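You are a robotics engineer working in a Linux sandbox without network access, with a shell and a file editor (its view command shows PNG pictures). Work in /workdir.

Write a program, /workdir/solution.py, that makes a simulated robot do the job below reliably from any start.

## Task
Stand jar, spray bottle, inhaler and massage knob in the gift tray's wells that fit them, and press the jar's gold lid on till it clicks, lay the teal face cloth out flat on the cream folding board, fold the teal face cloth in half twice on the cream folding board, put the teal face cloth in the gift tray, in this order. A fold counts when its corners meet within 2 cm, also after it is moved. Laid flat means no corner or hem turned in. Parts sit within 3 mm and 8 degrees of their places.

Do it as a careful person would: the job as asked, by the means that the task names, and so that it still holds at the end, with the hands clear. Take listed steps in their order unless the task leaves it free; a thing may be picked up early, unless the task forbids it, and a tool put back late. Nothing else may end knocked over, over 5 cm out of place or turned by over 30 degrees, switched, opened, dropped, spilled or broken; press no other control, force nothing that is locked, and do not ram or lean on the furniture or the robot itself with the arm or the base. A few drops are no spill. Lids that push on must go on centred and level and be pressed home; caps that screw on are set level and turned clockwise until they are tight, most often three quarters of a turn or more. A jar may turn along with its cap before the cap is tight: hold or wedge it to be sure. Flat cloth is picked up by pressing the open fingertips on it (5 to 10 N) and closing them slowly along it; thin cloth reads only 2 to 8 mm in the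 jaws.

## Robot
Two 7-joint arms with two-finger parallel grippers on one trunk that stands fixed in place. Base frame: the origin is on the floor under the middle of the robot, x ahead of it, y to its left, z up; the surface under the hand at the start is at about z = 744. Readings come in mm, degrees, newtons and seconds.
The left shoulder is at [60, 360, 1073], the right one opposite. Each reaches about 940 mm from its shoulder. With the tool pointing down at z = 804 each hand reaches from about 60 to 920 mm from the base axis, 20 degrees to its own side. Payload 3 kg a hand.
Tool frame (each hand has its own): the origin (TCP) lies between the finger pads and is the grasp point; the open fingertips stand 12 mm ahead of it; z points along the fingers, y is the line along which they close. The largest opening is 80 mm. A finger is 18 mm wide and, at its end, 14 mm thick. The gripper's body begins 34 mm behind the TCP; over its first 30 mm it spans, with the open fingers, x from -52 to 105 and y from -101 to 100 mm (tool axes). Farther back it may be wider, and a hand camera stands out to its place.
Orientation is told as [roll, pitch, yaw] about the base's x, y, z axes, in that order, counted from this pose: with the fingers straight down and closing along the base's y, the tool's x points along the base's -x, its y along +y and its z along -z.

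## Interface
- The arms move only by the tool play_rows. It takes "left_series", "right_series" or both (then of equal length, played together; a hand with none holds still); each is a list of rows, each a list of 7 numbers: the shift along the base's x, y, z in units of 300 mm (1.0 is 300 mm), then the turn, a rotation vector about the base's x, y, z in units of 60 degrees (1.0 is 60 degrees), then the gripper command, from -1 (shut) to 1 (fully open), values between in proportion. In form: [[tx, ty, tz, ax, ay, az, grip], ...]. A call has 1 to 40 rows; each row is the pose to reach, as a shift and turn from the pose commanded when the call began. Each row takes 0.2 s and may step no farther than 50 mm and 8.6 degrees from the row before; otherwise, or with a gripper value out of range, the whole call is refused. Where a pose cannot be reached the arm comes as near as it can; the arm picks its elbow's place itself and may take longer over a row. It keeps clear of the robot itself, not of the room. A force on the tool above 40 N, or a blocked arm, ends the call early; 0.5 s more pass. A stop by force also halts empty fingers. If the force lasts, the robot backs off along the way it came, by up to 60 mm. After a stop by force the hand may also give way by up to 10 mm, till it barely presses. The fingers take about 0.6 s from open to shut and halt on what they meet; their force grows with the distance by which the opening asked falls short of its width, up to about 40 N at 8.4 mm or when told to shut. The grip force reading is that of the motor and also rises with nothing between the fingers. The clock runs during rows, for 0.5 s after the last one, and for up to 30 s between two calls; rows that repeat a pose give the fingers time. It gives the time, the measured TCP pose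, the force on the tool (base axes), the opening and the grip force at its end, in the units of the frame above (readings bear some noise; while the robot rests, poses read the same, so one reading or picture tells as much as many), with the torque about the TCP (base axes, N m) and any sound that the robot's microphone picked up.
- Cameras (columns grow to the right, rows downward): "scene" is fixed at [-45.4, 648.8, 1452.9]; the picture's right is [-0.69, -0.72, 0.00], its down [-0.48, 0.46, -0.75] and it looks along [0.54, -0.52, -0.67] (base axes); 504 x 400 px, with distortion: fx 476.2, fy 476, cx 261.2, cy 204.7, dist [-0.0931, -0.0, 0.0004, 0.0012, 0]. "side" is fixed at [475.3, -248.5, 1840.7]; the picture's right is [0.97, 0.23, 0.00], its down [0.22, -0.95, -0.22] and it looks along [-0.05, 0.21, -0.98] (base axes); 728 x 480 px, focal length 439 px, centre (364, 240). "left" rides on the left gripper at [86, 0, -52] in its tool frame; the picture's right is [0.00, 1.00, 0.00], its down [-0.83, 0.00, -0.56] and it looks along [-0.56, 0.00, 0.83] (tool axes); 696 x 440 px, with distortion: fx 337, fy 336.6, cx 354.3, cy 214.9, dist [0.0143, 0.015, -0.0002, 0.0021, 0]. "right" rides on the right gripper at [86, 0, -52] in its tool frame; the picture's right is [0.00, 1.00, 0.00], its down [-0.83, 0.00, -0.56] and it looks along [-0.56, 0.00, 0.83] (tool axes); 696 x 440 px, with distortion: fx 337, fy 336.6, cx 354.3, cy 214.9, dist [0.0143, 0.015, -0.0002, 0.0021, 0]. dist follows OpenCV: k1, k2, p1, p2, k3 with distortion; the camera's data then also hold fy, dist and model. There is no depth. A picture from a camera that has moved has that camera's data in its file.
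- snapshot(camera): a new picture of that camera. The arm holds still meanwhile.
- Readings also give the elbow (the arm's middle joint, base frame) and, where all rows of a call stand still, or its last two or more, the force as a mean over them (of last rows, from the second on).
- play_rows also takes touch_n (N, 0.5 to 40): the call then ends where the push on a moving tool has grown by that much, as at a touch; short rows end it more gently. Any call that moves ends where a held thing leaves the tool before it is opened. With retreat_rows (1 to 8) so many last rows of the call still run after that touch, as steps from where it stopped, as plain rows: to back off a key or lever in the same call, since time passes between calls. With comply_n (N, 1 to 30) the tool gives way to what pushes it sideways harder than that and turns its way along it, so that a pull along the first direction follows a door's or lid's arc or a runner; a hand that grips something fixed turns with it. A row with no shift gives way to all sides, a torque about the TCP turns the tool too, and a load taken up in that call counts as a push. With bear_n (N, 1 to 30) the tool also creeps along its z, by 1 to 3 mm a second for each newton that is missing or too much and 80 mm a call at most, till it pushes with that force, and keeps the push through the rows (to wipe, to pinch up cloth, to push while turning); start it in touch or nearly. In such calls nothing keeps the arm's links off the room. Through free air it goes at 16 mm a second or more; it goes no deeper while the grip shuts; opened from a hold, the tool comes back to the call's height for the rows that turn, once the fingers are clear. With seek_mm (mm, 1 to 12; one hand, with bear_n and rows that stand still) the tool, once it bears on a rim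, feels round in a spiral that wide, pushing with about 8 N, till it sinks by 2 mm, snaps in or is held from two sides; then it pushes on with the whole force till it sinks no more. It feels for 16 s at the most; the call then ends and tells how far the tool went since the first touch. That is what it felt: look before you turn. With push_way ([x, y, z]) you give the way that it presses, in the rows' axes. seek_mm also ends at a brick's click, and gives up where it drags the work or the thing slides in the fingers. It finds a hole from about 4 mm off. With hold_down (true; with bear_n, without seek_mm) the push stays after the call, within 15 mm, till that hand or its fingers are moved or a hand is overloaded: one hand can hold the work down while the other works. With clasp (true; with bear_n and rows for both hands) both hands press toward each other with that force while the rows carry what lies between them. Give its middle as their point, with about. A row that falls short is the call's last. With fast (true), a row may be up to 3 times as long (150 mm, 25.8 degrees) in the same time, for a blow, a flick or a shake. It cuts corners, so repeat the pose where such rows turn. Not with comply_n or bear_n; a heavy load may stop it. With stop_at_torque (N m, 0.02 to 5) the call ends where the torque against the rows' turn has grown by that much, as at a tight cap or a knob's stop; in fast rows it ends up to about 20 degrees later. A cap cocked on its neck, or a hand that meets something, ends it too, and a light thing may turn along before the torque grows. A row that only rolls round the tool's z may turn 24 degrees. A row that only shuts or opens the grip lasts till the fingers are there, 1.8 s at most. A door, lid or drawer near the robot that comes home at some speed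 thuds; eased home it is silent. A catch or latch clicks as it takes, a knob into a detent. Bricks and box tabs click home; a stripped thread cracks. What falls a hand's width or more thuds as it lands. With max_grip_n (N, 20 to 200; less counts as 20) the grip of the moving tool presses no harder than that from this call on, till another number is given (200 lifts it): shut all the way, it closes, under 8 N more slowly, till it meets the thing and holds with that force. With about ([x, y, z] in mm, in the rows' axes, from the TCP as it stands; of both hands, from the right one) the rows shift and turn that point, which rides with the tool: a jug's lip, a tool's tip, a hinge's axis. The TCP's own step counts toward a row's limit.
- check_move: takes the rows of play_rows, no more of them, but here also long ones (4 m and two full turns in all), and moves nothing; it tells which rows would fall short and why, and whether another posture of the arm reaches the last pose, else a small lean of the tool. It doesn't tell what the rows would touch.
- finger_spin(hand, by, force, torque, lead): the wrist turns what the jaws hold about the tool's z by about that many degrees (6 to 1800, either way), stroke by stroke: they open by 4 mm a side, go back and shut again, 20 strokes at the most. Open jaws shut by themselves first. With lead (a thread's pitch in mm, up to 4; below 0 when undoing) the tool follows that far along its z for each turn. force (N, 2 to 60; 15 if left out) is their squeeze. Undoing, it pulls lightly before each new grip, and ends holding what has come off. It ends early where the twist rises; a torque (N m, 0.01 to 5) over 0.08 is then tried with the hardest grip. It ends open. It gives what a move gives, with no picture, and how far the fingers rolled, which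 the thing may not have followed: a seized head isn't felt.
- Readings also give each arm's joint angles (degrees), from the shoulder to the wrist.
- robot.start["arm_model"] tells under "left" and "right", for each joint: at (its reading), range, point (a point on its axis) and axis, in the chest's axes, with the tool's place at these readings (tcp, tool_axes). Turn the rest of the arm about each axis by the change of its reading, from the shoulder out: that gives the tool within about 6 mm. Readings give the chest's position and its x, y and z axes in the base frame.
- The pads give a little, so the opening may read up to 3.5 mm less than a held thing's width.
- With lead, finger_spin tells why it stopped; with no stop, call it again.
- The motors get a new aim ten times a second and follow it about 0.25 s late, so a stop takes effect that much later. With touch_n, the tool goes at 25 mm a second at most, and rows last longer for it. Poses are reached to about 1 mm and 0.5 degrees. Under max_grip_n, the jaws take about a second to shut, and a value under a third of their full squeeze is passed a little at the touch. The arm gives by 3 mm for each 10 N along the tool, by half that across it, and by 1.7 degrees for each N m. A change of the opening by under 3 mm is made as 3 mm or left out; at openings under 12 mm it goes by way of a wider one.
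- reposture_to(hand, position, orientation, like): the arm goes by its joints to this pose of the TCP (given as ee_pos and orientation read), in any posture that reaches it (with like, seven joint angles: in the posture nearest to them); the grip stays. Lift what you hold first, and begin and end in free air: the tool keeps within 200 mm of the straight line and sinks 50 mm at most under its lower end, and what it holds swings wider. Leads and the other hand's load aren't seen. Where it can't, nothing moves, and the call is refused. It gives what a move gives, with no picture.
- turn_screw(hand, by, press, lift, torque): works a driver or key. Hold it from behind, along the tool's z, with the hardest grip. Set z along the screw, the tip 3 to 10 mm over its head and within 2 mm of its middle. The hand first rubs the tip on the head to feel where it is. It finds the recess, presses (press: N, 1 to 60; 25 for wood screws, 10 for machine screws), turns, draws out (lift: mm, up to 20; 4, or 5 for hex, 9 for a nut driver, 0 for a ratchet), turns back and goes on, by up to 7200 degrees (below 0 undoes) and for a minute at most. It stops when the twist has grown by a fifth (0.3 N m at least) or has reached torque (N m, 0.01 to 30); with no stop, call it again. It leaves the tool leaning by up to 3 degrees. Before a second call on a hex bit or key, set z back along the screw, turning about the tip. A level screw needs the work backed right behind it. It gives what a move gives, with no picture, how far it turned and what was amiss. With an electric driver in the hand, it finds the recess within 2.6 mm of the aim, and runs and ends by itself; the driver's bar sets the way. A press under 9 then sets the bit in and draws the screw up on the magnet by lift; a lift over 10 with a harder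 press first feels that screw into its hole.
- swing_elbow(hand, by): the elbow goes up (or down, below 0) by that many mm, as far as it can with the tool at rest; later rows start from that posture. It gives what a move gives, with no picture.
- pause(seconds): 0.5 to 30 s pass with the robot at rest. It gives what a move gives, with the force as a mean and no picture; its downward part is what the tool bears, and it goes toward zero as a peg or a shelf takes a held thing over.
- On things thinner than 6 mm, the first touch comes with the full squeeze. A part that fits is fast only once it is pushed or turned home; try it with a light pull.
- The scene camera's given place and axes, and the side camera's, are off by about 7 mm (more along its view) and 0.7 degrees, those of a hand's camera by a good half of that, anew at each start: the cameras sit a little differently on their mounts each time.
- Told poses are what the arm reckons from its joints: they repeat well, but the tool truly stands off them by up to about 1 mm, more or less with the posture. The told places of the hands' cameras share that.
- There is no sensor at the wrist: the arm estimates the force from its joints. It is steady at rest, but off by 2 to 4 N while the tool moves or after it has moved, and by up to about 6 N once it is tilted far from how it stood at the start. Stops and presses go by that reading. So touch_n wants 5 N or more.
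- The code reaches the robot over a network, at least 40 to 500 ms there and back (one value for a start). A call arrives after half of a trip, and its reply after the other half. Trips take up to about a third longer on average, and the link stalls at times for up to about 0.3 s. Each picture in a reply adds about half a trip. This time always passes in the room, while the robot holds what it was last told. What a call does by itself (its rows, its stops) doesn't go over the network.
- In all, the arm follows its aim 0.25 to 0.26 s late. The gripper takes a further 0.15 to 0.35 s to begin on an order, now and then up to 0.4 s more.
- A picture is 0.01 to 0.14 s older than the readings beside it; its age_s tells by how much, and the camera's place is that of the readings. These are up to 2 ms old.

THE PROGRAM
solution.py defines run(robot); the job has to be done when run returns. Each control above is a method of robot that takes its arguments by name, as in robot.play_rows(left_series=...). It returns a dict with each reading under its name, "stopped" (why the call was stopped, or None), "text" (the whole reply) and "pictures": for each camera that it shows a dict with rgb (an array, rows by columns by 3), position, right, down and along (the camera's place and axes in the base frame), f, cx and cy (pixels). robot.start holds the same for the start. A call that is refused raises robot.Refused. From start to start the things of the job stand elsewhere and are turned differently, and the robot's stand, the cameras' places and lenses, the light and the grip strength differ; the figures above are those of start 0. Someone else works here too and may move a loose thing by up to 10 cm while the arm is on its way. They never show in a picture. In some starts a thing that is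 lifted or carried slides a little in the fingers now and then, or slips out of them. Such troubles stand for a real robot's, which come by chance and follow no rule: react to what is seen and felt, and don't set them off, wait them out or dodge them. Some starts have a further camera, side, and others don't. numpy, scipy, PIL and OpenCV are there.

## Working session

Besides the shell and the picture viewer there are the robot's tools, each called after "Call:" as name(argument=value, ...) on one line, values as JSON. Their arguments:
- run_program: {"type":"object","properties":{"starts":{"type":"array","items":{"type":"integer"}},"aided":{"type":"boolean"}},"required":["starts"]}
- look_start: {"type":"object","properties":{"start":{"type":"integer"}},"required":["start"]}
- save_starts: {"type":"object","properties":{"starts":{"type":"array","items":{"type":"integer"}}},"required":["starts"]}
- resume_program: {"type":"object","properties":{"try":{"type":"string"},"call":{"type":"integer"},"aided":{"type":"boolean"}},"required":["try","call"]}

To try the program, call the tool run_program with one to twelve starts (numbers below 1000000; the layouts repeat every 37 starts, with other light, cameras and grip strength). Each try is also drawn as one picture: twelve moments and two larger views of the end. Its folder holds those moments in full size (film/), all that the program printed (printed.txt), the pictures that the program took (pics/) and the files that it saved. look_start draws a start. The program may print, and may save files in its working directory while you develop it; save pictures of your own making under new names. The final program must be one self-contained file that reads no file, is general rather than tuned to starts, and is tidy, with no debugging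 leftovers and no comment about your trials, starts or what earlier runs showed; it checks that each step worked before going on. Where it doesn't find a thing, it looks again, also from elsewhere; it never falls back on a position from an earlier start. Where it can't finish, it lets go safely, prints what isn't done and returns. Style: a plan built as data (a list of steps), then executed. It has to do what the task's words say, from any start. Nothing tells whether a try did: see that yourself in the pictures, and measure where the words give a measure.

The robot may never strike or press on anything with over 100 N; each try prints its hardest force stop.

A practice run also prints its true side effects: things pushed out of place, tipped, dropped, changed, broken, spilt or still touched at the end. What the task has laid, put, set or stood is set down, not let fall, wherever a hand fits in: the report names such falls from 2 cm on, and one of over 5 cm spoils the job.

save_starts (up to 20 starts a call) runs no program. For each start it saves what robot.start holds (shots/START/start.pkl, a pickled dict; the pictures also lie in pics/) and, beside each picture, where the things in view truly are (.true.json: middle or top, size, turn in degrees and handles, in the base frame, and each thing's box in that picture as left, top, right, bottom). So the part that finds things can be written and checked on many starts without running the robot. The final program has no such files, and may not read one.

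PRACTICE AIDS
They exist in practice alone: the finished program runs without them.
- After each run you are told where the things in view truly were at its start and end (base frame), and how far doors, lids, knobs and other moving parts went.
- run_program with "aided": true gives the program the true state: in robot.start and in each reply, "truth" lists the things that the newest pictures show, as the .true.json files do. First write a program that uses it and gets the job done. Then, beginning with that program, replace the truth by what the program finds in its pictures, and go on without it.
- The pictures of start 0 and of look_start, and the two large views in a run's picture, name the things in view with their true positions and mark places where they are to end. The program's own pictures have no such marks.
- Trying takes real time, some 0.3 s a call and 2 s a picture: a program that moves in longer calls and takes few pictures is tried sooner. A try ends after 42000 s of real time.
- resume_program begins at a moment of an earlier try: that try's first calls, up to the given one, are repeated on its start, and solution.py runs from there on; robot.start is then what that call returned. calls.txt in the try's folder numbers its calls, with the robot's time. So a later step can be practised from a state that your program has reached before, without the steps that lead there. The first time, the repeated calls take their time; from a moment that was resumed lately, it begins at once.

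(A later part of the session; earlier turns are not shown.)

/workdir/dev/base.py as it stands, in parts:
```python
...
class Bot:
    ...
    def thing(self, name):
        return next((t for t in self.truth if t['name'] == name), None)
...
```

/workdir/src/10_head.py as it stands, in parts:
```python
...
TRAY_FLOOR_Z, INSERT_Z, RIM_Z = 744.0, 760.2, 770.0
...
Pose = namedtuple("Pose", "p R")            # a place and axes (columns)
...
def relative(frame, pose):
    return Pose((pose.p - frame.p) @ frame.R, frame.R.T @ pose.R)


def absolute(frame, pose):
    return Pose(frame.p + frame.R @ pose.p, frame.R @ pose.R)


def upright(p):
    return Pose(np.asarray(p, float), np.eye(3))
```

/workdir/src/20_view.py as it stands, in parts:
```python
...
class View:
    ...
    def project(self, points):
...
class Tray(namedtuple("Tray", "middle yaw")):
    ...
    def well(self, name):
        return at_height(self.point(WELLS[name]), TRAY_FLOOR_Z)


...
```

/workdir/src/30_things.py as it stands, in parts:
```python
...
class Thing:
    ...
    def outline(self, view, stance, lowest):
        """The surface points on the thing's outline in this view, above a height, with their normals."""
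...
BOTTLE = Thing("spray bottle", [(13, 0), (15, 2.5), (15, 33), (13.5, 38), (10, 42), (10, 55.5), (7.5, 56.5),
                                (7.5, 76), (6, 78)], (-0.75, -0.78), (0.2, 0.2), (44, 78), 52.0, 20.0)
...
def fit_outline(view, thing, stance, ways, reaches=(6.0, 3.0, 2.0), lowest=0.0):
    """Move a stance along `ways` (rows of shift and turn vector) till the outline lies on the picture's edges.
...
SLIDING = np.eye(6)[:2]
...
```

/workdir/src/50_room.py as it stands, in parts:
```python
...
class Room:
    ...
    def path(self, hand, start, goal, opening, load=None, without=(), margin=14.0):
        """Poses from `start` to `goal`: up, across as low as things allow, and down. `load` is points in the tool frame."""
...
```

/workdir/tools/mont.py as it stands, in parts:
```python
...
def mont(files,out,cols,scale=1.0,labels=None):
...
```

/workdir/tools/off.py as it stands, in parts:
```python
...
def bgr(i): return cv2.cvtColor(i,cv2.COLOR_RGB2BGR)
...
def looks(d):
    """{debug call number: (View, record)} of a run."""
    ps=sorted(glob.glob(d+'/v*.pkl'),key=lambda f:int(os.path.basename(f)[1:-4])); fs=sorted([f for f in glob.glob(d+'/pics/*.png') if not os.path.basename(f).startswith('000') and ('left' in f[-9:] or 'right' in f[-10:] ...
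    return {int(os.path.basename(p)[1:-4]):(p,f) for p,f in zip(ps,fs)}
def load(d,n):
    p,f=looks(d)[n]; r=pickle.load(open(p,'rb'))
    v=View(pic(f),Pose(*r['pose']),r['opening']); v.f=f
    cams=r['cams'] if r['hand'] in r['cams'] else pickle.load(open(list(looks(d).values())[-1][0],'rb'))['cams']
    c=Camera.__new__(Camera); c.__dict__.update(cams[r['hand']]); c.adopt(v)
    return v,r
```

```bash
cd /workdir; cat src/70_fold.py src/90_run.py dev/debug.py tools/build.sh tools/off.py tools/cl.py
```

```text
# ---------------------------------------------------------------- spreading, folding and stowing the cloth

ROUNDS = 7
CORNER_INSET = 14.0     # a pinch lies this far along the hem from its corner
LEAD = 30.0             # let go, a pinched edge comes to lie this far beyond the TCP
WIDE_BITE = 56.0

Handling = namedtuple("Handling", "cost pinches bite paths")     # each path begins with the pose of its pinch


class Folder(Packer):
    """Handles the cloth: each move is planned from a fresh picture, and judged by the next."""

    def __init__(self, robot):
        super().__init__(robot)
        self.cloth = None
        self.misses = []

    def see_cloth(self, near=None):
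        """Look straight down on the whole cloth."""
        room = self.room
        if near is None:
            near = np.mean([block[:2] for block in room.cloth], 0) if room.cloth else room.board
        for _ in range(3):
            cloth = self.note_cloth(self.view_of(at_height(near, BOARD_Z), 400)) \
                or self.search(self.note_cloth, near - room.board, "face cloth")
            centred, near = dist(cloth.middle, near) < 70, cloth.middle
            if centred:
                break
        self.cloth = cloth
        return cloth

    def handling(self, pinches, ways, bite=CLOTH_BITE):
        """The best way for hands to make these pinches and pass these (point, turn about the vertical)."""
        options = {hand: [] for hand in pinches}
        for hand, pinch in pinches.items():
            missed = sum(60 for place in self.misses if dist(place, pinch.edge) < 20)
            for yaw, (cost, pose) in {yaw: (cost, pose) for cost, yaw, pose in self.room.pinching(hand, pinch, bite)[::-1]}.items():
                if all(abs(yaw + change) < 172 for _, change in ways[hand]):
                    costs, poses = zip(*(self.room.reaching(hand, point, yaw + change) for point, change in ways[hand]))
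                    options[hand].append((cost + missed + max(costs), [pose, *poses]))
        found = [Handling(math.inf, pinches, bite, None)]
        for choice in itertools.product(*options.values()):
            paths = {hand: path for hand, (_, path) in zip(options, choice)}
            gap = min(hands_apart(dict(zip(paths, poses)), bite) for poses in zip(*paths.values())) if len(paths) > 1 else 99
            if gap > 18:
                found.append(Handling(sum(map(first, choice)) + max(45 - gap, 0), pinches, bite, paths))
        return min(found, key=first)

    def pinch(self, plan):
        """Take hold of the cloth. Returns whether all hands of the plan have it."""
        arms, poses = self.arms, {}
        if len(plan.paths) == 1:
            self.park(OTHER[next(iter(plan.paths))])
        for hand, (edge, inward) in plan.pinches.items():
            stop = self.follow(hand, shifted(plan.paths[hand][0], 90 * UP), plan.bite)
            close = sight_cloth(arms.look(hand), edge - 70, edge + 70)
            error = close.pinch_near(edge).edge - edge if close else None
            log('pinch error', error) #DBG
            if stop or error is None or np.linalg.norm(error) > 14:
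                self.misses.append(edge)
                return False
            poses[hand] = shifted(plan.paths[hand][0], at_height(inward * (error @ inward), 0))
        arms.move({hand: [shifted(pose, 22 * UP)] for hand, pose in poses.items()})
        for hand, pose in poses.items():
            arms.go(hand, shifted(pose, -6 * UP), touch_n=5)
        shares = (1, 1, 1, 0.7, 0.4, 0)
        arms.play({hand: [(arms.pose(hand), plan.bite * share) for share in shares] for hand in poses}, bear_n=6)
        missed = [plan.pinches[hand].edge for hand in poses if arms.width(hand) < 2]
        if missed:
            self.misses += missed
            arms.move({hand: [shifted(arms.pose(hand), 10 * UP)] for hand in poses})
            self.release(poses, plan.bite)
        return not missed

    def release(self, hands, opening):
        arms = self.arms
        arms.play({hand: [(arms.pose(hand), opening)] for hand in hands})
        arms.move({hand: [shifted(arms.pose(hand), 90 * UP)] for hand in hands}, step=30.0)

    def handle(self, plan, halt=None, step=30.0):
        """Pinch, carry and let go as planned, resting at the pose `halt`. Returns whether all went through."""
        arms = self.arms
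        if plan.cost == math.inf:
            raise Trouble("the hands find no way to take the face cloth")
        if not self.pinch(plan):
            return False
        stop = None
        if halt:
            stop = arms.move({hand: path[1:halt + 1] for hand, path in plan.paths.items()}, step=step)
            if not stop:
                arms.play({hand: [(path[halt], 0.0)] * 5 for hand, path in plan.paths.items()})
        if not stop:
            stop = arms.move({hand: path[(halt or 0) + 1:] for hand, path in plan.paths.items()}, step=step)
        if stop and any(arms.width(hand) > 2 for hand in plan.paths):
            arms.move({hand: [shifted(arms.pose(hand), 30 * UP), shifted(path[-1], 70 * UP), shifted(path[-1], 15 * UP)]
                       for hand, path in plan.paths.items()}, step=step)
        self.release(plan.paths, plan.bite)
        self.misses.clear()
        return not stop

    # Spreading. Hung from any point, the cloth trails a corner; hung from a corner, the opposite one; hung from a
    # corner and from a point beside the opposite one, two neighbouring corners; and hung from these it is flat.

    def flat_middle(self):
        return self.room.board + (-22, np.clip((130 - self.room.board[1]) / 5, -22, 22))

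    def lay_flat(self):
        near = None
        for _ in range(ROUNDS):
            cloth = self.see_cloth(near)
            tips = cloth.square()
            if tips is not None and (np.abs(tips - self.room.board) < BOARD_HALF).all() and self.first_fold(tips).cost < math.inf:
                return True
            for plans, halt, near in ((self.sheet_plans(cloth), 3, self.flat_middle()),
                                      (self.triangle_plans(cloth), 3, self.room.board + (-60, 30)),
                                      (self.trail_plans(cloth), 3, self.room.board + (-50, 90))):
                plan = min(plans, key=first, default=None)
                if plan and plan.cost < 400:
                    if not self.handle(plan, halt):
                        near = None
                    break
            else:
                break
        raise Trouble("the face cloth did not come to lie flat")

    def drape(self, pinches, span, depth, end):
        """Lift the cloth with both hands `span` apart, and draw it from the table's near edge up to `end`."""
        line = pinches["left"].edge - pinches["right"].edge
        change, start = wrap(90 - heading(line)), self.room.low[0] - 10
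        middle = (pinches["left"].edge + pinches["right"].edge) / 2
        ways = {}
        for hand, (edge, inward) in pinches.items():
            y = end[1] + SIDE[hand] * span / 2
            halfway = (middle + (start, end[1])) / 2 + SIDE[hand] * np.linalg.norm(line) / 2 * direction(90 - change / 2)
            ways[hand] = [(at_height(edge + 15 * inward, BOARD_Z + 80), 0), (at_height(halfway, BOARD_Z + 0.8 * depth), change / 2)]
            ways[hand] += [(np.array([x, y, BOARD_Z + height]), change) for x, height in (
                (start, depth + 30), (start + 100, depth - 35), (max(end[0] - 90, start + 150), 85), (end[0], 26))]
        return self.handling(pinches, ways)

    def sheet_plans(self, cloth):
        """Take two corners of one hem."""
        for (right, left), hem in itertools.product(itertools.permutations(cloth.corners, 2), (0, 1)):
            line = left.tip - right.tip
            joined = min(right.hems[hem] @ unit(line), -left.hems[hem] @ unit(line)) > 0.8 and right.hems[1 - hem] @ left.hems[1 - hem] > 0.3
            if joined and 0.75 < np.linalg.norm(line) / CLOTH_SIDE < 1.06 and unit(line)[1] > 0.35:
                pinches = {hand: Pinch(corner.tip + CORNER_INSET * corner.hems[hem], corner.hems[1 - hem])
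                           for hand, corner in zip(HANDS, (left, right))}
                plan = self.drape(pinches, CLOTH_SIDE - 2 * CORNER_INSET - 4, CLOTH_SIDE - 10,
                                  self.flat_middle() + (CLOTH_SIDE / 2 - LEAD, 0))
                yield plan._replace(cost=plan.cost + CLOTH_SIDE - np.linalg.norm(line))

    def triangle_plans(self, cloth):
        """Take the left end of a long-drawn cloth, and a hem beside the corner at its right end."""
        for corner, hem in itertools.product(cloth.corners, (0, 1)):
            end = cloth.pinch_near(cloth.outline[np.linalg.norm(cloth.outline - corner.tip, axis=1).argmax()])
            run = min(cloth.hem_run(corner, hem) - 15, 95)
            beside = cloth.pinch_near(corner.tip + run * corner.hems[hem])
            if dist(end.edge, corner.tip) > 1.15 * CLOTH_SIDE and unit(end.edge - corner.tip)[1] > 0.35 and run >= 45:
                span = dist(end.edge, beside.edge) - 25
                plan = self.drape({"left": end, "right": beside}, span, 240, self.room.board + (60, span / 2 - 80))
                yield plan._replace(cost=plan.cost + 95 - run)

    def trail_plans(self, cloth):
        """Take a corner, or failing that a bulge, and draw the cloth out from the board's near right to its far left."""
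        start, way = self.room.board + (-165, -125), direction(62)
        holds = [(0, Pinch(corner.tip + 4 * corner.hems.sum(0), unit(corner.hems.sum(0)))) for corner in cloth.corners]
        holds += [(100 + 15 * rank, pinch) for rank, pinch in enumerate(cloth.bulges()[:5])]
        for (penalty, pinch), hand in itertools.product(holds, HANDS):
            for extra, change in ((0, wrap(heading(-way) - heading(pinch.inward))), (30, wrap(heading(way) - heading(pinch.inward), 180))):
                ways = [(at_height(pinch.edge + 20 * pinch.inward, BOARD_Z + 90), 0),
                        (at_height(0.7 * pinch.edge + 0.3 * start, BOARD_Z + 390), change / 2)]
                ways += [(at_height(start + along * way, BOARD_Z + height), change)
                         for along, height in ((0, 430), (130, 375), (280, 270), (400, 130), (460, 34))]
                plan = self.handling({hand: pinch}, {hand: ways})
                yield plan._replace(cost=plan.cost + penalty + extra)
            if plan.cost < 40 and hand == HANDS[0]:
                return

    # Folding and stowing.

    def turn_over(self, pinches, targets, height):
        """Bring pinched edges over onto their targets, letting go at that height."""
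        ways = {}
        for hand, (edge, inward) in pinches.items():
            start, end = edge + 16 * inward, targets[hand] - LEAD * unit(targets[hand] - edge)
            ways[hand] = [(at_height(start + share * (end - start), BOARD_Z + up), 0)
                          for share, up in ((0.1, 65), (0.35, 105), (0.65, 105), (0.92, height + 30), (1, height))]
        return ways

    def first_fold(self, tips):
        """Both hands bring the near corners onto the far ones."""
        pinches, targets = {}, {}
        for hand, (near, far, other) in zip(HANDS, (tips[[3, 2, 0]], tips[[0, 1, 3]])):
            inset = CORNER_INSET * unit(other - near)
            pinches[hand], targets[hand] = Pinch(near + inset, unit(far - near)), far + inset
        return self.handling(pinches, self.turn_over(pinches, targets, 30))

    def second_folds(self, box):
        """One hand brings a short edge onto the other."""
        ends = (box[:2].mean(0), box[2:].mean(0))
        for hand, (edge, target) in itertools.product(HANDS, (ends, ends[::-1])):
            pinches = {hand: Pinch(edge, unit(target - edge))}
            plan = self.handling(pinches, self.turn_over(pinches, {hand: target}, 38))
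            yield plan._replace(cost=plan.cost + self.stowing(Pinch((edge + target) / 2, pinches[hand].inward)).cost)

    def stowing(self, spine):
        """One hand takes the folded cloth by its spine and draws it into the compartment."""
        tray, plans = self.room.tray, []
        middle = tray.point(COMPARTMENT)
        for hand, side in itertools.product(HANDS, range(0, 360, 90)):
            inward = direction(tray.yaw + side)
            change = wrap(heading(inward) - heading(spine.inward))
            ways = [(at_height(spine.edge + 30 * spine.inward, BOARD_Z + 90), 0),
                    (at_height(spine.edge + 60 * spine.inward, BOARD_Z + 225), 0)]
            ways += [(at_height(middle + along * inward, TRAY_FLOOR_Z + height), change)
                     for along, height in ((45, 225), (45, 160), (5, 120), (-40, 70), (-52, 34))]
            plan = self.handling({hand: spine}, {hand: ways}, WIDE_BITE)
            plans.append(plan._replace(cost=plan.cost + 0.2 * abs(change)))
        return min(plans, key=first)

    def fold_once(self):
        tips = self.cloth.square()
        self.handle(self.first_fold(tips), step=24.0)
        box = self.see_cloth(tips[1:3].mean(0) - (70, 0)).box((1, 0))
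        log('box', box, dist(box[0], box[1]), dist(box[1], box[2]), self.cloth.area) #DBG
        return abs(dist(box[0], box[1]) - CLOTH_SIDE / 2) < 25 and dist(box[1], box[2]) < CLOTH_SIDE + 20

    def fold_again(self):
        plan = min(self.second_folds(self.cloth.box((1, 0))), key=first)
        (edge, self.free_side), = plan.pinches.values()
        self.handle(plan, step=24.0)
        box = self.see_cloth(edge + 0.75 * CLOTH_SIDE * self.free_side).box(self.free_side)
        log('box', box, dist(box[0], box[1]), dist(box[1], box[2]), self.cloth.area) #DBG
        return max(dist(box[0], box[1]), dist(box[1], box[2])) < CLOTH_SIDE / 2 + 35

    def stow(self):
        box = self.cloth.box(self.free_side)
        spine = self.cloth.pinch_near(box[[0, 3]].mean(0))._replace(inward=unit(box[1] - box[0]))
        self.handle(self.stowing(spine), halt=4, step=24.0)
        box = self.see_cloth(self.room.tray.point(COMPARTMENT)).box((1, 0))
        log('box', self.room.tray.local(box) - COMPARTMENT, dist(box[0], box[1]), dist(box[1], box[2]), self.cloth.area) #DBG
        return True


# ---------------------------------------------------------------- the plan

Step = namedtuple("Step", "words action arguments")     # an action returns whether it worked

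LAY_FLAT = Step("lay the face cloth out flat on the board", Folder.lay_flat, ())
PLAN = [Step("find the board, the tray and the things", Folder.survey, ()),
        *(Step(f"stand the {thing.name} in its well", Folder.pack, (thing,)) for thing in (JAR, BOTTLE, INHALER, KNOB)),
        Step("press the gold lid onto the jar", Folder.pack, (LID,)),
        LAY_FLAT,
        Step("fold the face cloth in half", Folder.fold_once, ()),
        Step("fold it in half again", Folder.fold_again, ()),
        Step("put it in the gift tray", Folder.stow, ())]
FRESH_STARTS = 0    # so many times a cloth that was folded badly is laid out anew


def run(robot):
    worker, number, fresh_starts = Folder(robot), 0, 0
    try:
        while number < len(PLAN):
            step = PLAN[number]
            if step.action(worker, *step.arguments):
                number += 1
            elif fresh_starts < FRESH_STARTS:
                number, fresh_starts = PLAN.index(LAY_FLAT), fresh_starts + 1
            else:
                raise Trouble("the face cloth did not come out as it should")
    except (Trouble, robot.Refused) as trouble:
        print(f"Stopped: {trouble}. Not done:", "; ".join(step.words for step in PLAN[number:]))
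    for hand in HANDS:
        worker.park(hand)


# ================= development only
import time as _time, pickle as _pickle, traceback as _tb
np.set_printoptions(precision=1, suppress=True, linewidth=200)
def log(*a):
    with open('log.txt', 'a') as f: print(*a, file=f)
_calls = [0]
class _Robot:
    def __init__(s, r): s.r = r; s.start = r.start; s.Refused = r.Refused
    def __getattr__(s, name):
        def call(**kw):
            t0 = _time.time(); _calls[0] += 1
            try: r = getattr(s.r, name)(**kw)
            except s.Refused as e: log('REFUSED', name, e); _calls[0] -= 1; raise
            if r.get('clock', 0) > _last.get('limit', 900): raise RuntimeError('time limit')
            if name == 'snapshot':
                tr = r.get('truth') or []
                c = [t for t in tr if t['name'] == 'teal face cloth']
                _last['truth'] = tr
                log(f'#{_calls[0]} look', kw['camera'], *[(t['own_corners'], t['lies_open'], t['top_z']) for t in c if _last.get('cloth')])
            elif 'clock' in r and 'left_ee_pos' in r:
                hs = [h for h in HANDS if h + '_series' in kw] or HANDS
                o = {k: v for k, v in kw.items() if not k.endswith('series')}
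                log(f"#{_calls[0]} [{r['clock']:.1f} +{_time.time()-t0:.0f}s]", len(kw.get(hs[0] + '_series', [])), o or '', *[f"{h[0].upper()} {r[h+'_ee_pos']} {r[h+'_orientation']} w{r[h+'_width']} g{r[h+'_gripper_force']} F{r[h+'_ft_force']}" for h in hs], r['stopped'] or '', *[(k, v) for k, v in r.items() if 'sound' in k or 'heard' in k])
            else: log(f'#{_calls[0]}', name, r['text'][:300])
            return r
        return call
_last = {'cloth': True}
def _wrap(cls, name):
    f = getattr(cls, name)
    def show(a):
        if isinstance(a, Thing): return a.name
        if isinstance(a, Pose): return f'P{a.p}'
        if isinstance(a, Grasp): return f'G({a.cost:.0f},{a.hand},{a.lean},{a.yaw})'
        if isinstance(a, Handling): return f'H({a.cost:.0f},' + ' '.join(f'{h[0]}{p.edge}{heading(p.inward):.0f}' for h, p in a.pinches.items()) + f' n{len(next(iter(a.paths.values()))) if a.paths else 0})'
        if isinstance(a, Cloth): return f'Cloth(area {a.area/CLOTH_SIDE**2:.2f} whole {a.whole} ' + ' '.join(f'{c.tip}{heading(c.hems[0]):.0f}/{heading(c.hems[1]):.0f}' for c in a.corners) + ')'
        if isinstance(a, (tuple, list)) and not hasattr(a, '_fields'): return '(' + ', '.join(show(x) for x in a) + ')'
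        if isinstance(a, (View, Plan)) or callable(a): return type(a).__name__
        if isinstance(a, float): return f'{a:.2f}'
        return str(a)[:160]
    def g(self, *a, **k):
        log('>', name, *map(show, a)); r = f(self, *a, **k); log('<', name, show(r)); return r
    setattr(cls, name, g)
_look = Arms.look
def _look2(self, hand):
    v = _look(self, hand); w = _last.get('worker')
    _pickle.dump(dict(hand=hand, pose=tuple(v.hand), opening=v.opening, cams={h: c.__dict__ for h, c in self.cameras.items()}, truth=_last.get('truth'),
                      board=w and w.room and w.room.board, tray=w and w.room and w.room.tray and tuple(w.room.tray)), open(f'v{_calls[0]:03d}.pkl', 'wb'))
    v.number = _calls[0]
    return v
Arms.look = _look2
_init = Worker.__init__
def _init2(self, robot): _init(self, robot); _last['worker'] = self
Worker.__init__ = _init2
for _c in [c for c in list(globals().values()) if isinstance(c, type) and issubclass(c, Worker)]:
    for _n in list(_c.__dict__):
        if callable(_c.__dict__[_n]) and _n not in ('__init__', 'park', 'follow', 'travel', 'nearest_hands', 'place_of', 'holding_pose', 'still_holds', 'view_of', 'note_things', 'note_thing', 'note_cloth', 'let_go', 'load_stance', 'handling', 'drape', 'flat_middle', 'turn_over', 'stowing', 'sheet_plans', 'triangle_plans', 'trail_plans', 'second_folds', 'first_fold', 'check_hold', 'sits_home', 'lower', 'over_place') and not _n.startswith('_'): _wrap(_c, _n)
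_release = Folder.release
def _release2(self, hands, opening):
    if _last.get('shots', True):
        for h in hands: self.arms.look(h)
    _release(self, hands, opening)
Folder.release = _release2
_pack = Folder.pack
def _pack2(self, thing):
    try: return _pack(self, thing)
    except Trouble as t: log('TROUBLE', t); print('TROUBLE', t); self.load = None; return True
PLAN = [s._replace(action=_pack2 if s.action.__name__ == 'pack' else getattr(Folder, s.action.__name__)) for s in PLAN]
LAY_FLAT = [s for s in PLAN if s.words == LAY_FLAT.words][0]
_run = run
def run(robot):
    try: _run(_Robot(robot))
    except Exception: log(_tb.format_exc()); print(_tb.format_exc()[-300:])
#!/bin/bash
# build.sh final | build.sh [extra files]
cd /workdir
if [ "$1" = final ]; then cat src/*.py > solution.py; else cat src/*.py dev/debug.py "$@" > solution.py; fi
python3 -c "import ast;ast.parse(open('/workdir/solution.py').read())" && python3 -c "
import sys;sys.path.insert(0,'/workdir');import solution" && wc -l solution.py
import sys,json,glob,os,time,re,pickle
sys.path.insert(0,'/workdir/tools')
from mont import mont
import numpy as np, cv2
np.set_printoptions(precision=2,suppress=True,linewidth=200)
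import types,builtins
builtins.log=lambda *a:None
sol=types.ModuleType('sol'); sys.modules['sol']=sol
for f in sorted(glob.glob('/workdir/src/*.py')):
    exec(compile(open(f).read(),f,'exec'),sol.__dict__)
globals().update({k:v for k,v in sol.__dict__.items() if not k.startswith('__')})
def pic(f):
    d=json.load(open(f[:-4]+'.json')); d['rgb']=cv2.cvtColor(cv2.imread(f),cv2.COLOR_BGR2RGB); return d
def run8(d):
    m=json.load(open(d+'/meta.json')); fs=[f for f in sorted(glob.glob(d+'/pics/*.png')) if not os.path.basename(f).startswith('000')]
    out=[]
    for f,(c,tag,p,R) in zip(fs,m['tags']):
        v=View(pic(f),Pose(np.array(p),np.array(R)),80); v.f=f
        out.append((c,tag,v))
    return out,m['T']
def bgr(i): return cv2.cvtColor(i,cv2.COLOR_RGB2BGR)
def cal8(d):
    vs,T=run8(d)
    b=find_board([v for c,tag,v in vs if tag=='survey'])
    Bs={}
    for h in HANDS:
        cam=Camera([v for c,tag,v in vs if c==h and tag in('survey','cal')],b); assert cam.fits
        Bs[h]=cam.board
        for c,tag,v in vs:
            if c==h: cam.adopt(v)
    return vs,T,Bs
NAMES=dict(zip(['green balm jar','sealed spray bottle','white inhaler stick','wooden massage knob','gold lid'],THINGS))
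def truth(n):
    T={}
    for f in glob.glob(f'/workdir/shots/{n}/**/*.true.json',recursive=True):
        d=json.load(open(f)); d=d if isinstance(d,list) else d.get('things',d)
        for t in d: T[t['name']]=t
    return T
def room_of(n):
    T=truth(n); B=np.array(T['cream folding board']['top'][:2]); r=Room(B); t=T['brown gift tray']; r.tray=Tray(np.array(t['centre'][:2]),t['yaw'])
    for k,th in NAMES.items(): r.stances[th]=upright([*T[k]['centre'][:2],740])
    return r
def looks(d):
    """{debug call number: (View, record)} of a run."""
    ps=sorted(glob.glob(d+'/v*.pkl'),key=lambda f:int(os.path.basename(f)[1:-4])); fs=sorted([f for f in glob.glob(d+'/pics/*.png') if not os.path.basename(f).startswith('000') and ('left' in f[-9:] or 'right' in f[-10:])],key=lambda f:int(os.path.basename(f).split('_')[0]))
    return {int(os.path.basename(p)[1:-4]):(p,f) for p,f in zip(ps,fs)}
def load(d,n):
    p,f=looks(d)[n]; r=pickle.load(open(p,'rb'))
    v=View(pic(f),Pose(*r['pose']),r['opening']); v.f=f
    cams=r['cams'] if r['hand'] in r['cams'] else pickle.load(open(list(looks(d).values())[-1][0],'rb'))['cams']
    c=Camera.__new__(Camera); c.__dict__.update(cams[r['hand']]); c.adopt(v)
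    return v,r
"""cl.py run... : montage of the views from above that see_cloth took"""
import sys; sys.path.insert(0,'/workdir/tools'); sys.path.insert(0,'/workdir/scratch')
from off import *
from t21 import draw
def see_calls(d):
    out=[]; last=None
    for l in open(d+'/log.txt'):
        m=re.match(r'#(\d+) look (left|right)',l)
        if m: last=int(m.group(1))
        if l.startswith('< see_cloth'): out.append(last)
    return out
if __name__=='__main__':
    ims=[];labs=[]; cols=int(sys.argv[1]); sc=float(sys.argv[2])
    for d in sys.argv[3:]:
        sel=None
        if ':' in d: d,sel=d.split(':'); sel=[int(k) for k in sel.split(',')]
        d='/workdir/runs/'+d; ns=see_calls(d)
        if sel: ns=[ns[k] for k in sel]
        for n in ns:
            v,r=load(d,n); room=Room(r['board']); cl=sight_cloth(v,room.low-90,room.high+30)
            T=[t for t in r['truth'] or [] if t['name']=='teal face cloth']
            ims.append(draw(v,cl,T[0]['own_corners'] if T else None,(200,230))); labs.append(f"{d.split('start')[1]} #{n}")
    mont(ims,'/workdir/scratch/m.png',cols,sc,labs)
```

```bash
cd /workdir/runs; ls | tail -8; grep -n -v "^#[0-9]* look" 013_start0/log.txt | cut -c1-230 | sed -n 1,150p | grep -n -i -E "pack|inhand|depth|seek|home|jar|lid|take|stop|accept|put_in" | head -60
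```

```text
011_start0
012_start17
013_start0
013_start1
013_start17
013_start28
013_start34
013_start8
13:20:> pack jar
14:21:> next_transfer jar
15:22:< next_transfer (jar, None, G(15,left,25,50))
16:23:> take jar G(15,left,25,50)
21:30:< take True
22:31:> put_in_well
25:35:inhand jar [18.2 -0.3 41.3] [17.7 -0.1 42.1] 0.6 0.98 0.99
27:37:> note_tray View jar
30:40:#25 [42.8 +6s] 2 {'touch_n': 6} L [436.3, -383.1, 788.3] [0.0, -25.0, -70.0] w36.9 g40.1 F[0.7, 0.1, 1.2] stopped in row 2 (left hand): the force on the tool changed by as much as was asked; the commanded pose now lies on the r
31:41:depth [ 0.3 -0.2 -0.8]
34:44:> accept left jar
35:46:home jar [-0.8  4.3  0. ] 0.89
36:47:< accept True
37:48:< put_in_well True
38:49:< pack True
39:50:> pack spray bottle
42:53:> take spray bottle G(5,left,10,10)
47:60:< take True
48:61:> put_in_well
51:65:inhand spray bottle [ 8.8  0.2 52.9] [ 6.1 -0.4 58.9] 0.4 0.66 0.77
53:68:inhand spray bottle [ 6.1 -0.4 58.9] [ 0.5 -0.5 63.4] -12.4 0.74 0.88
55:71:inhand spray bottle [ 0.5 -0.5 63.4] [-17.7  -0.6  63.2] -15.4 0.88 0.85
60:76:#42 [69.8 +5s] 2 {'touch_n': 6} L [426.0, -333.4, 810.9] [-0.2, 1.6, -170.2] w18.8 g39.4 F[0.5, 0.3, 0.1] stopped in row 2 (left hand): the force on the tool changed by as much as was asked; the commanded pose now lies on the r
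61:77:depth [-0.1 -0.4  3.5]
64:80:> accept left spray bottle
65:82:home spray bottle [-2.6 -1.5  0. ] 0.98
66:83:< accept True
67:84:< put_in_well True
68:85:< pack True
69:86:> pack inhaler
72:89:> take inhaler G(5,left,10,0)
78:97:< take True
79:98:> put_in_well
82:102:inhand inhaler [ 9.1  1.1 51.6] [ 8.6  1.2 53.5] 0.9 0.87 0.93
87:107:#56 [91.7 +5s] 2 {'touch_n': 6} L [420.1, -288.2, 796.3] [0.0, -9.7, -60.0] w15.0 g39.9 F[-1.2, 0.0, 0.3] stopped in row 2 (left hand): the force on the tool changed by as much as was asked; the commanded pose now lies on the 
88:108:depth [ 0.6 -0.7 -0.1]
91:111:> accept left inhaler
92:113:home inhaler [-0.2  0.1  0. ] 0.92
93:114:< accept True
94:115:< put_in_well True
95:116:< pack True
96:117:> pack massage knob
99:120:> take massage knob G(0,left,0,-20)
104:127:< take True
105:128:> put_in_well
108:132:inhand massage knob [-0.1 -0.5 48.3] [-0.7 -0.3 47.6] -2.3 0.95 0.95
113:137:#69 [110.1 +10s] 2 {'touch_n': 6} L [414.4, -244.1, 792.0] [0.1, 0.5, -80.1] w35.5 g39.3 F[-1.1, 0.2, 0.7] stopped in row 2 (left hand): the force on the tool changed by as much as was asked; the commanded pose now lies on the
114:138:depth [ 0.3 -0.2 -0.3]
117:141:> accept left massage knob
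118:143:home massage knob [ 0.4 -0.   0. ] 1.0
119:144:< accept True
120:145:< put_in_well True
121:146:< pack True
122:147:> pack gold lid
123:148:> next_transfer gold lid
124:149:< next_transfer (gold lid, None, G(36,left,18,-10))
125:150:> take gold lid G(36,left,18,-10)
130:157:< take True
131:158:> put_lid_on
132:159:> carry [ 436.2 -383.8  774. ] 60 (jar)
```

```bash
cd /workdir/runs; cat ../scratch/t21.py | head -30; cat 013_start0/printed.txt; ls 013_start0 | head -20; head -5 013_start0/calls.txt
```

```text
import sys; sys.path.insert(0,'tools')
from off import *
def draw(v,cl,truth=None,half=(190,260),c=None):
    c=cl.middle if c is None else c
    pl=Plan(v,c-half,c+half,748,1.0); im=bgr(v.sample(at_height(pl.grid,748),v.rgb)[0]).copy()
    P=lambda q: tuple(int(round(a)) for a in pl.cell(q[:2])[::-1])
    cv2.polylines(im,[np.array([P(q) for q in cl.outline])],True,(0,255,255),1)
    for k in cl.corners:
        cv2.line(im,P(k.tip),P(k.tip+30*k.hems[0]),(0,0,255),2); cv2.line(im,P(k.tip),P(k.tip+30*k.hems[1]),(255,0,0),2)
    for b in cl.bulges()[:2]: cv2.line(im,P(b.edge),P(b.edge+15*b.inward),(255,0,255),1)
    im=im[::-1,::-1].copy()
    for i,q in enumerate(truth or []):
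        x,y=P(q); pt=(im.shape[1]-1-x,im.shape[0]-1-y); cv2.circle(im,pt,2,(0,0,0),-1); cv2.putText(im,f'{i}:{q[2]-747:.0f}',(pt[0]+4,pt[1]-4),0,0.4,(0,0,0),1)
    return im
if __name__=='__main__':
    ims=[]
    for d in sorted(glob.glob('runs/008_*'))+[]:
        vs,T,Bs=cal8(d); B=Bs['left']; r=Room(B)
        best=None
        for c,tag,v in vs:
            cl=sight_cloth(v,r.low-60,r.high+60)
            if cl and cl.whole and (best is None or dist(v.place[:2],cl.middle)<best[0]): best=(dist(v.place[:2],cl.middle),v,cl)
        if best:
            t=time.time(); n=len(best[2].corners); tc=np.array(T['teal face cloth']['own_corners']) if isinstance(T,dict) else np.array([t for t in T if t['name']=='teal face cloth'][0]['own_corners']); print(d,n,round(time.time()-t,1),[(round(float(s),2),round(min(dist(k.tip,q[:2]) for q in tc))) for s,k in zip(getattr(best[2],'sc',[]),best[2].corners)])
            ims.append(draw(best[1],best[2],list(tc),(140,190)))
    mont(ims,'scratch/m.png',4,0.85)
Stopped: the face cloth did not come to lie flat. Not done: lay the face cloth out flat on the board; fold the face cloth in half; fold it in half again; put it in the gift tray
calls.txt
film
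film.png
log.txt
pics
printed.txt
solution.py
v002.pkl
v003.pkl
v006.pkl
v008.pkl
v011.pkl
v013.pkl
v015.pkl
v017.pkl
v021.pkl
v023.pkl
v028.pkl
v030.pkl
v034.pkl
1 1.6 s play_rows
2 1.6 s snapshot
3 1.8 s snapshot
4 4.1 s play_rows
5 6.0 s play_rows
```

```bash
cd /workdir/runs; sed -n 20,84p 013_start0/log.txt | sed 's/(\[[^)]*)//' | cut -c1-260; echo; grep -n -E "inhand|depth|seek|home|^jar|^lid|TROUBLE|pack" 013_start1/log.txt | cut -c1-200
```

```text
> pack jar
> next_transfer jar
< next_transfer (jar, None, G(15,left,25,50))
> take jar G(15,left,25,50)
#16 [28.6 +8s] 15  L [542.5, 438.9, 822.4] [0.0, -25.0, 50.2] w53.0 g0.0 F[-2.0, 0.6, 0.2] 
#17 look left 
#18 [29.8 +2s] 2  L [541.4, 438.9, 798.6] [0.0, -24.8, 50.0] w53.0 g0.2 F[-1.5, 0.7, -1.9] 
#19 [31.1 +2s] 1 {'touch_n': 9} L [542.1, 437.5, 785.3] [0.1, -25.0, 50.0] w53.0 g0.1 F[-0.5, 0.1, -1.0] 
#20 [32.8 +4s] 1  L [542.0, 437.6, 785.1] [0.1, -25.0, 50.0] w36.9 g39.8 F[-1.1, 0.2, -1.1] 
#21 look left 
< take True
> put_in_well
> carry [ 435.8 -385.5  744. ] 70 ()
#22 [39.7 +18s] 31  L [435.6, -384.4, 858.8] [0.1, -25.3, -70.0] w36.9 g40.3 F[-0.9, -0.4, -0.4] 
#23 look left 
inhand jar [18.2 -0.3 41.3] [17.7 -0.1 42.1] 0.6 0.98 0.99
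< carry View
> note_tray View jar
< note_tray True
#24 [41.0 +3s] 3  L [436.2, -382.9, 811.3] [-0.1, -25.0, -70.0] w36.9 g39.7 F[0.0, -1.1, 1.2] 
#25 [42.8 +6s] 2 {'touch_n': 6} L [436.3, -383.1, 788.3] [0.0, -25.0, -70.0] w36.9 g40.1 F[0.7, 0.1, 1.2] stopped in row 2 (left hand): the force on the tool changed by as much as was asked; the commanded pose now lies on the row's line, as far along as the to
depth [ 0.3 -0.2 -0.8]
#26 [44.0 +3s] 1  L [436.3, -383.1, 788.3] [0.0, -25.0, -70.0] w48.8 g0.1 F[0.2, 0.1, 0.9] 
#27 [44.9 +2s] 2  L [435.7, -383.2, 825.5] [-0.1, -25.0, -70.0] w48.8 g0.1 F[-0.2, 0.1, -0.2] 
> accept left jar
#28 look left 
home jar [-0.8  4.3  0. ] 0.89
< accept True
< put_in_well True
< pack True
> pack spray bottle
> next_transfer spray bottle
< next_transfer (spray bottle, None, G(5,left,10,10))
> take spray bottle G(5,left,10,10)
#29 [50.6 +11s] 23  L [636.6, 461.8, 861.1] [0.1, -9.8, 9.6] w35.9 g0.1 F[-1.1, 0.1, -0.3] 
#30 look left 
#31 [51.8 +2s] 2  L [635.8, 461.1, 836.5] [0.1, -9.8, 10.1] w35.9 g0.1 F[0.7, -0.4, 2.4] 
#32 [54.1 +4s] 3 {'touch_n': 9} L [635.8, 460.5, 793.6] [0.0, -10.4, 10.1] w35.9 g0.1 F[0.1, 1.2, 0.3] 
#33 [55.2 +3s] 1  L [635.7, 460.6, 793.6] [0.0, -10.4, 10.1] w19.0 g40.0 F[0.0, 1.0, 0.3] 
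#34 look left 
< take True
> put_in_well
> carry [ 427.4 -331.7  744. ] 70 ()
#35 [61.5 +22s] 28  L [426.7, -330.3, 867.0] [0.2, -10.3, -59.9] w18.8 g40.3 F[-0.2, 1.2, 0.8] 
#36 look left 
inhand spray bottle [ 8.8  0.2 52.9] [ 6.1 -0.4 58.9] 0.4 0.66 0.77
#37 [62.7 +4s] 2  L [425.0, -327.3, 874.2] [-0.4, -10.5, -59.8] w18.8 g39.8 F[0.3, -0.3, 0.0] 
#38 look left 
inhand spray bottle [ 6.1 -0.4 58.9] [ 0.5 -0.5 63.4] -12.4 0.74 0.88
#39 [66.8 +13s] 17  L [426.4, -331.9, 876.9] [0.4, 1.5, -169.9] w18.8 g40.0 F[-0.6, 0.5, -0.2] 
#40 look left 
inhand spray bottle [ 0.5 -0.5 63.4] [-17.7  -0.6  63.2] -15.4 0.88 0.85
< carry View
> note_tray View spray bottle
< note_tray True
#41 [68.1 +4s] 3  L [425.2, -333.9, 828.4] [-0.2, 1.6, -170.2] w18.8 g39.7 F[-0.8, 1.6, 0.3] 
#42 [69.8 +5s] 2 {'touch_n': 6} L [426.0, -333.4, 810.9] [-0.2, 1.6, -170.2] w18.8 g39.4 F[0.5, 0.3, 0.1] stopped in row 2 (left hand): the force on the tool changed by as much as was asked; the commanded pose now lies on the row's line, as far along as the to
depth [-0.1 -0.4  3.5]
#43 [70.8 +2s] 1  L [426.0, -333.4, 810.9] [-0.2, 1.6, -170.2] w31.9 g0.0 F[0.4, 0.3, 0.3] 
#44 [72.0 +2s] 3  L [426.2, -332.5, 878.7] [-0.2, 1.6, -170.2] w31.9 g0.0 F[-0.8, 0.7, 1.5] 
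> accept left spray bottle
#45 look left 
home spray bottle [-2.6 -1.5  0. ] 0.98
< accept True
< put_in_well True

20:> pack jar
35:inhand jar [17.9  0.4 42.3] [20.4  1.  42.7] 10.8 0.96 0.93
58:inhand jar [-0.4 -0.5 43. ] [ 1.3  0.1 44.6] 11.9 0.93 0.98
64:depth [0.6 0.2 0.1]
69:home jar [1.3 0.7 0. ] 1.0
72:< pack True
73:> pack spray bottle
90:inhand spray bottle [ 1.7 -0.  51.5] [-7.3  0.  58.4] -11.9 0.46 0.95
93:inhand spray bottle [-7.3  0.  58.4] [-8.1  0.5 59.5] 0.2 0.94 0.94
116:inhand spray bottle [ 1.8 -0.1 51.7] [-9.6 -0.8 54.6] -12.1 0.53 0.73
119:inhand spray bottle [-9.6 -0.8 54.6] [-8.5 -0.5 62.9] 0.7 0.69 0.8
122:inhand spray bottle [-8.5 -0.5 62.9] [-9.5 -1.  63.4] 0.5 0.72 0.74
128:depth [0.4 0.5 2. ]
133:home spray bottle [-3.5 -1.4  0. ] 0.87
136:< pack True
137:> pack inhaler
154:inhand inhaler [ 0.4  0.1 50.8] [ 0.2  0.5 51.6] 0.1 0.99 1.0
177:inhand inhaler [-0.6 -0.6 51.4] [-0.1 -0.4 51.2] -0.3 0.99 1.0
183:depth [ 0.7  0.1 -0.2]
188:home inhaler [ 0.6 -0.6  0. ] 0.99
191:< pack True
192:> pack massage knob
209:inhand massage knob [32.4  0.2 40.6] [36.1 -0.5 35.6] 8.1 0.75 0.88
216:inhand massage knob [36.1 -0.5 35.6] [33.7  0.5 39.9] -2.3 0.63 0.92
219:inhand massage knob [33.7  0.5 39.9] [33.9  0.5 38.2] -3.7 0.82 0.86
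242:inhand massage knob [-0.  -0.3 49.2] [ 1.   0.6 49.2] 0.2 0.81 0.95
248:depth [-0.3  0.5 -0.2]
253:home massage knob [-0.1  1.3  0. ] 0.98
256:< pack True
257:> pack gold lid
274:inhand gold lid [ 1.2  0.1 19.6] [ 1.8  0.1 17.4] -1.4 0.55 0.95
297:inhand gold lid [-0.2 -0.  18.9] [ 0.9 -0.4 17.5] -1.2 0.97 0.97
299:jar [1.8 2.1 0. ] 0.9871794871794872
303:lid [ 0.7 -0.2  0.7]
312:home gold lid [2.2 1.5 0. ] 0.98
315:< pack True
```

```bash
cd /workdir; cat > tools/pics.py <<'E'
"""pics.py run COLS SCALE n... [crop x0,y0,x1,y1] : montage of hand looks"""
import sys; sys.path.insert(0,'/workdir/tools')
from off import *
d='/workdir/runs/'+sys.argv[1]; cols=int(sys.argv[2]); sc=float(sys.argv[3]); L=looks(d); a=sys.argv[4:]; crop=None
if 'crop' in a: crop=[int(k) for k in a[-1].split(',')]; a=a[:-2]
ims=[cv2.imread(L[int(n)][1]) for n in a]
if crop: ims=[i[crop[1]:crop[3],crop[0]:crop[2]] for i in ims]
mont(ims,'/workdir/scratch/m.png',cols,sc,a)
E
cat tools/mont.py; python3 - <<'E'
import sys; sys.path.insert(0,'/workdir/tools')
from off import *
print(list(looks('/workdir/runs/013_start0'))[:30])
E
```

```text
import sys,cv2,numpy as np
def mont(files,out,cols,scale=1.0,labels=None):
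    ims=[cv2.imread(f) if isinstance(f,str) else f for f in files]
    ims=[cv2.resize(i,None,fx=scale,fy=scale,interpolation=cv2.INTER_AREA if scale<1 else cv2.INTER_CUBIC) for i in ims]
    h=max(i.shape[0] for i in ims);w=max(i.shape[1] for i in ims)
    rows=(len(ims)+cols-1)//cols
    M=np.zeros((rows*h,cols*w,3),np.uint8)
    for k,i in enumerate(ims):
        r,c=divmod(k,cols);M[r*h:r*h+i.shape[0],c*w:c*w+i.shape[1]]=i
        lab=labels[k] if labels else (files[k][-28:] if isinstance(files[k],str) else str(k))
        cv2.putText(M,lab,(c*w+3,r*h+14),0,0.45,(0,0,255),1)
    cv2.imwrite(out,M)
if __name__=='__main__':
    mont(sys.argv[4:],sys.argv[1],int(sys.argv[2]),float(sys.argv[3]))
[2, 3, 6, 8, 11, 13, 15, 17, 21, 23, 28, 30, 34, 36, 38, 40, 45, 48, 52, 54, 59, 61, 65, 67, 72, 74, 78, 80, 90, 93]
```

```bash
cd /workdir; python3 tools/pics.py 013_start0 3 1.2 34 36 38 40 45 48 crop 180,140,540,440
```

```text
(no output)
```

View /workdir/scratch/m.png

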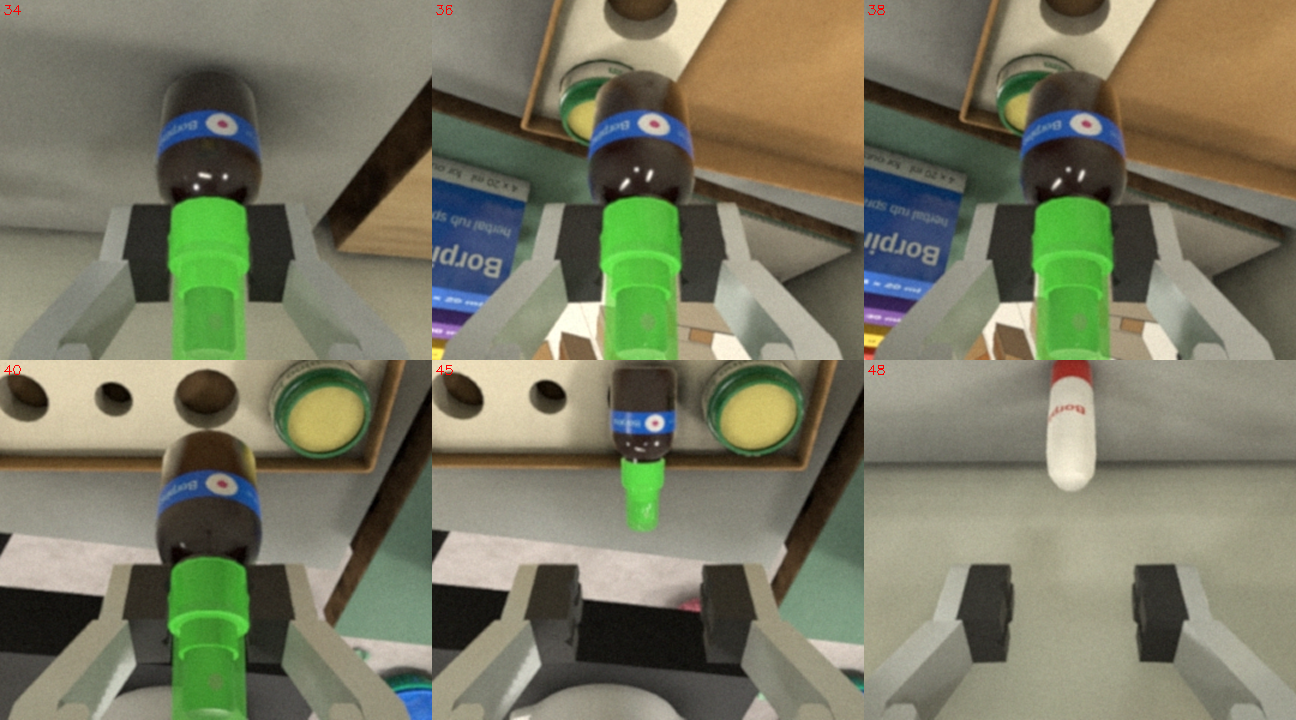

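```bash
cd /workdir; cat > scratch/t30.py <<'E'
import sys; sys.path.insert(0,'tools')
from off import *
def overlay(v,thing,st,lowest=0,col=(0,0,255),im=None,k=3):
    im=cv2.resize(bgr(v.rgb),None,fx=k,fy=k,interpolation=cv2.INTER_CUBIC) if im is None else im
    p,n=thing.outline(v,st,lowest)
    for q in v.project(p): cv2.circle(im,(int((q[0]+.5)*k),int((q[1]+.5)*k)),1,col,-1)
    return im
if __name__=='__main__':
    d='runs/013_start0'
    v,r=load(d,34); T={t['name']:t for t in r['truth']}; t=T['sealed spray bottle']; print(t)
    st=upright([*t['centre'][:2],740]); print(relative(v.hand,st).p)
    held=Pose(np.array([8.8,0.2,52.9]),relative(v.hand,st).R)
    a=overlay(v,BOTTLE,absolute(v.hand,held))[500:,850:1300]
    v,r=load(d,36); b=overlay(v,BOTTLE,absolute(v.hand,held))[500:,850:1300]
    v,r=load(d,45); tray=Tray(*r['tray']); st=upright(tray.well('spray bottle')); st,sh=fit_outline(v,BOTTLE,st,SLIDING,lowest=INSERT_Z+2); print(sh)
    c=overlay(v,BOTTLE,st,762)[300:1000,850:1300]
    mont([a,b,c],'scratch/m.png',3,1)
E
python3 scratch/t30.py
```

```text
{'name': 'sealed spray bottle', 'centre': [638.0, 461.0, 779.0], 'size': [30.0, 30.0, 78.0], 'yaw': -94.0, 'tilt': 0, 'foot_top_z': [740.0, 818.0]}
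[ 7.38 -0.01 53.14]
0.9784172661870504
```

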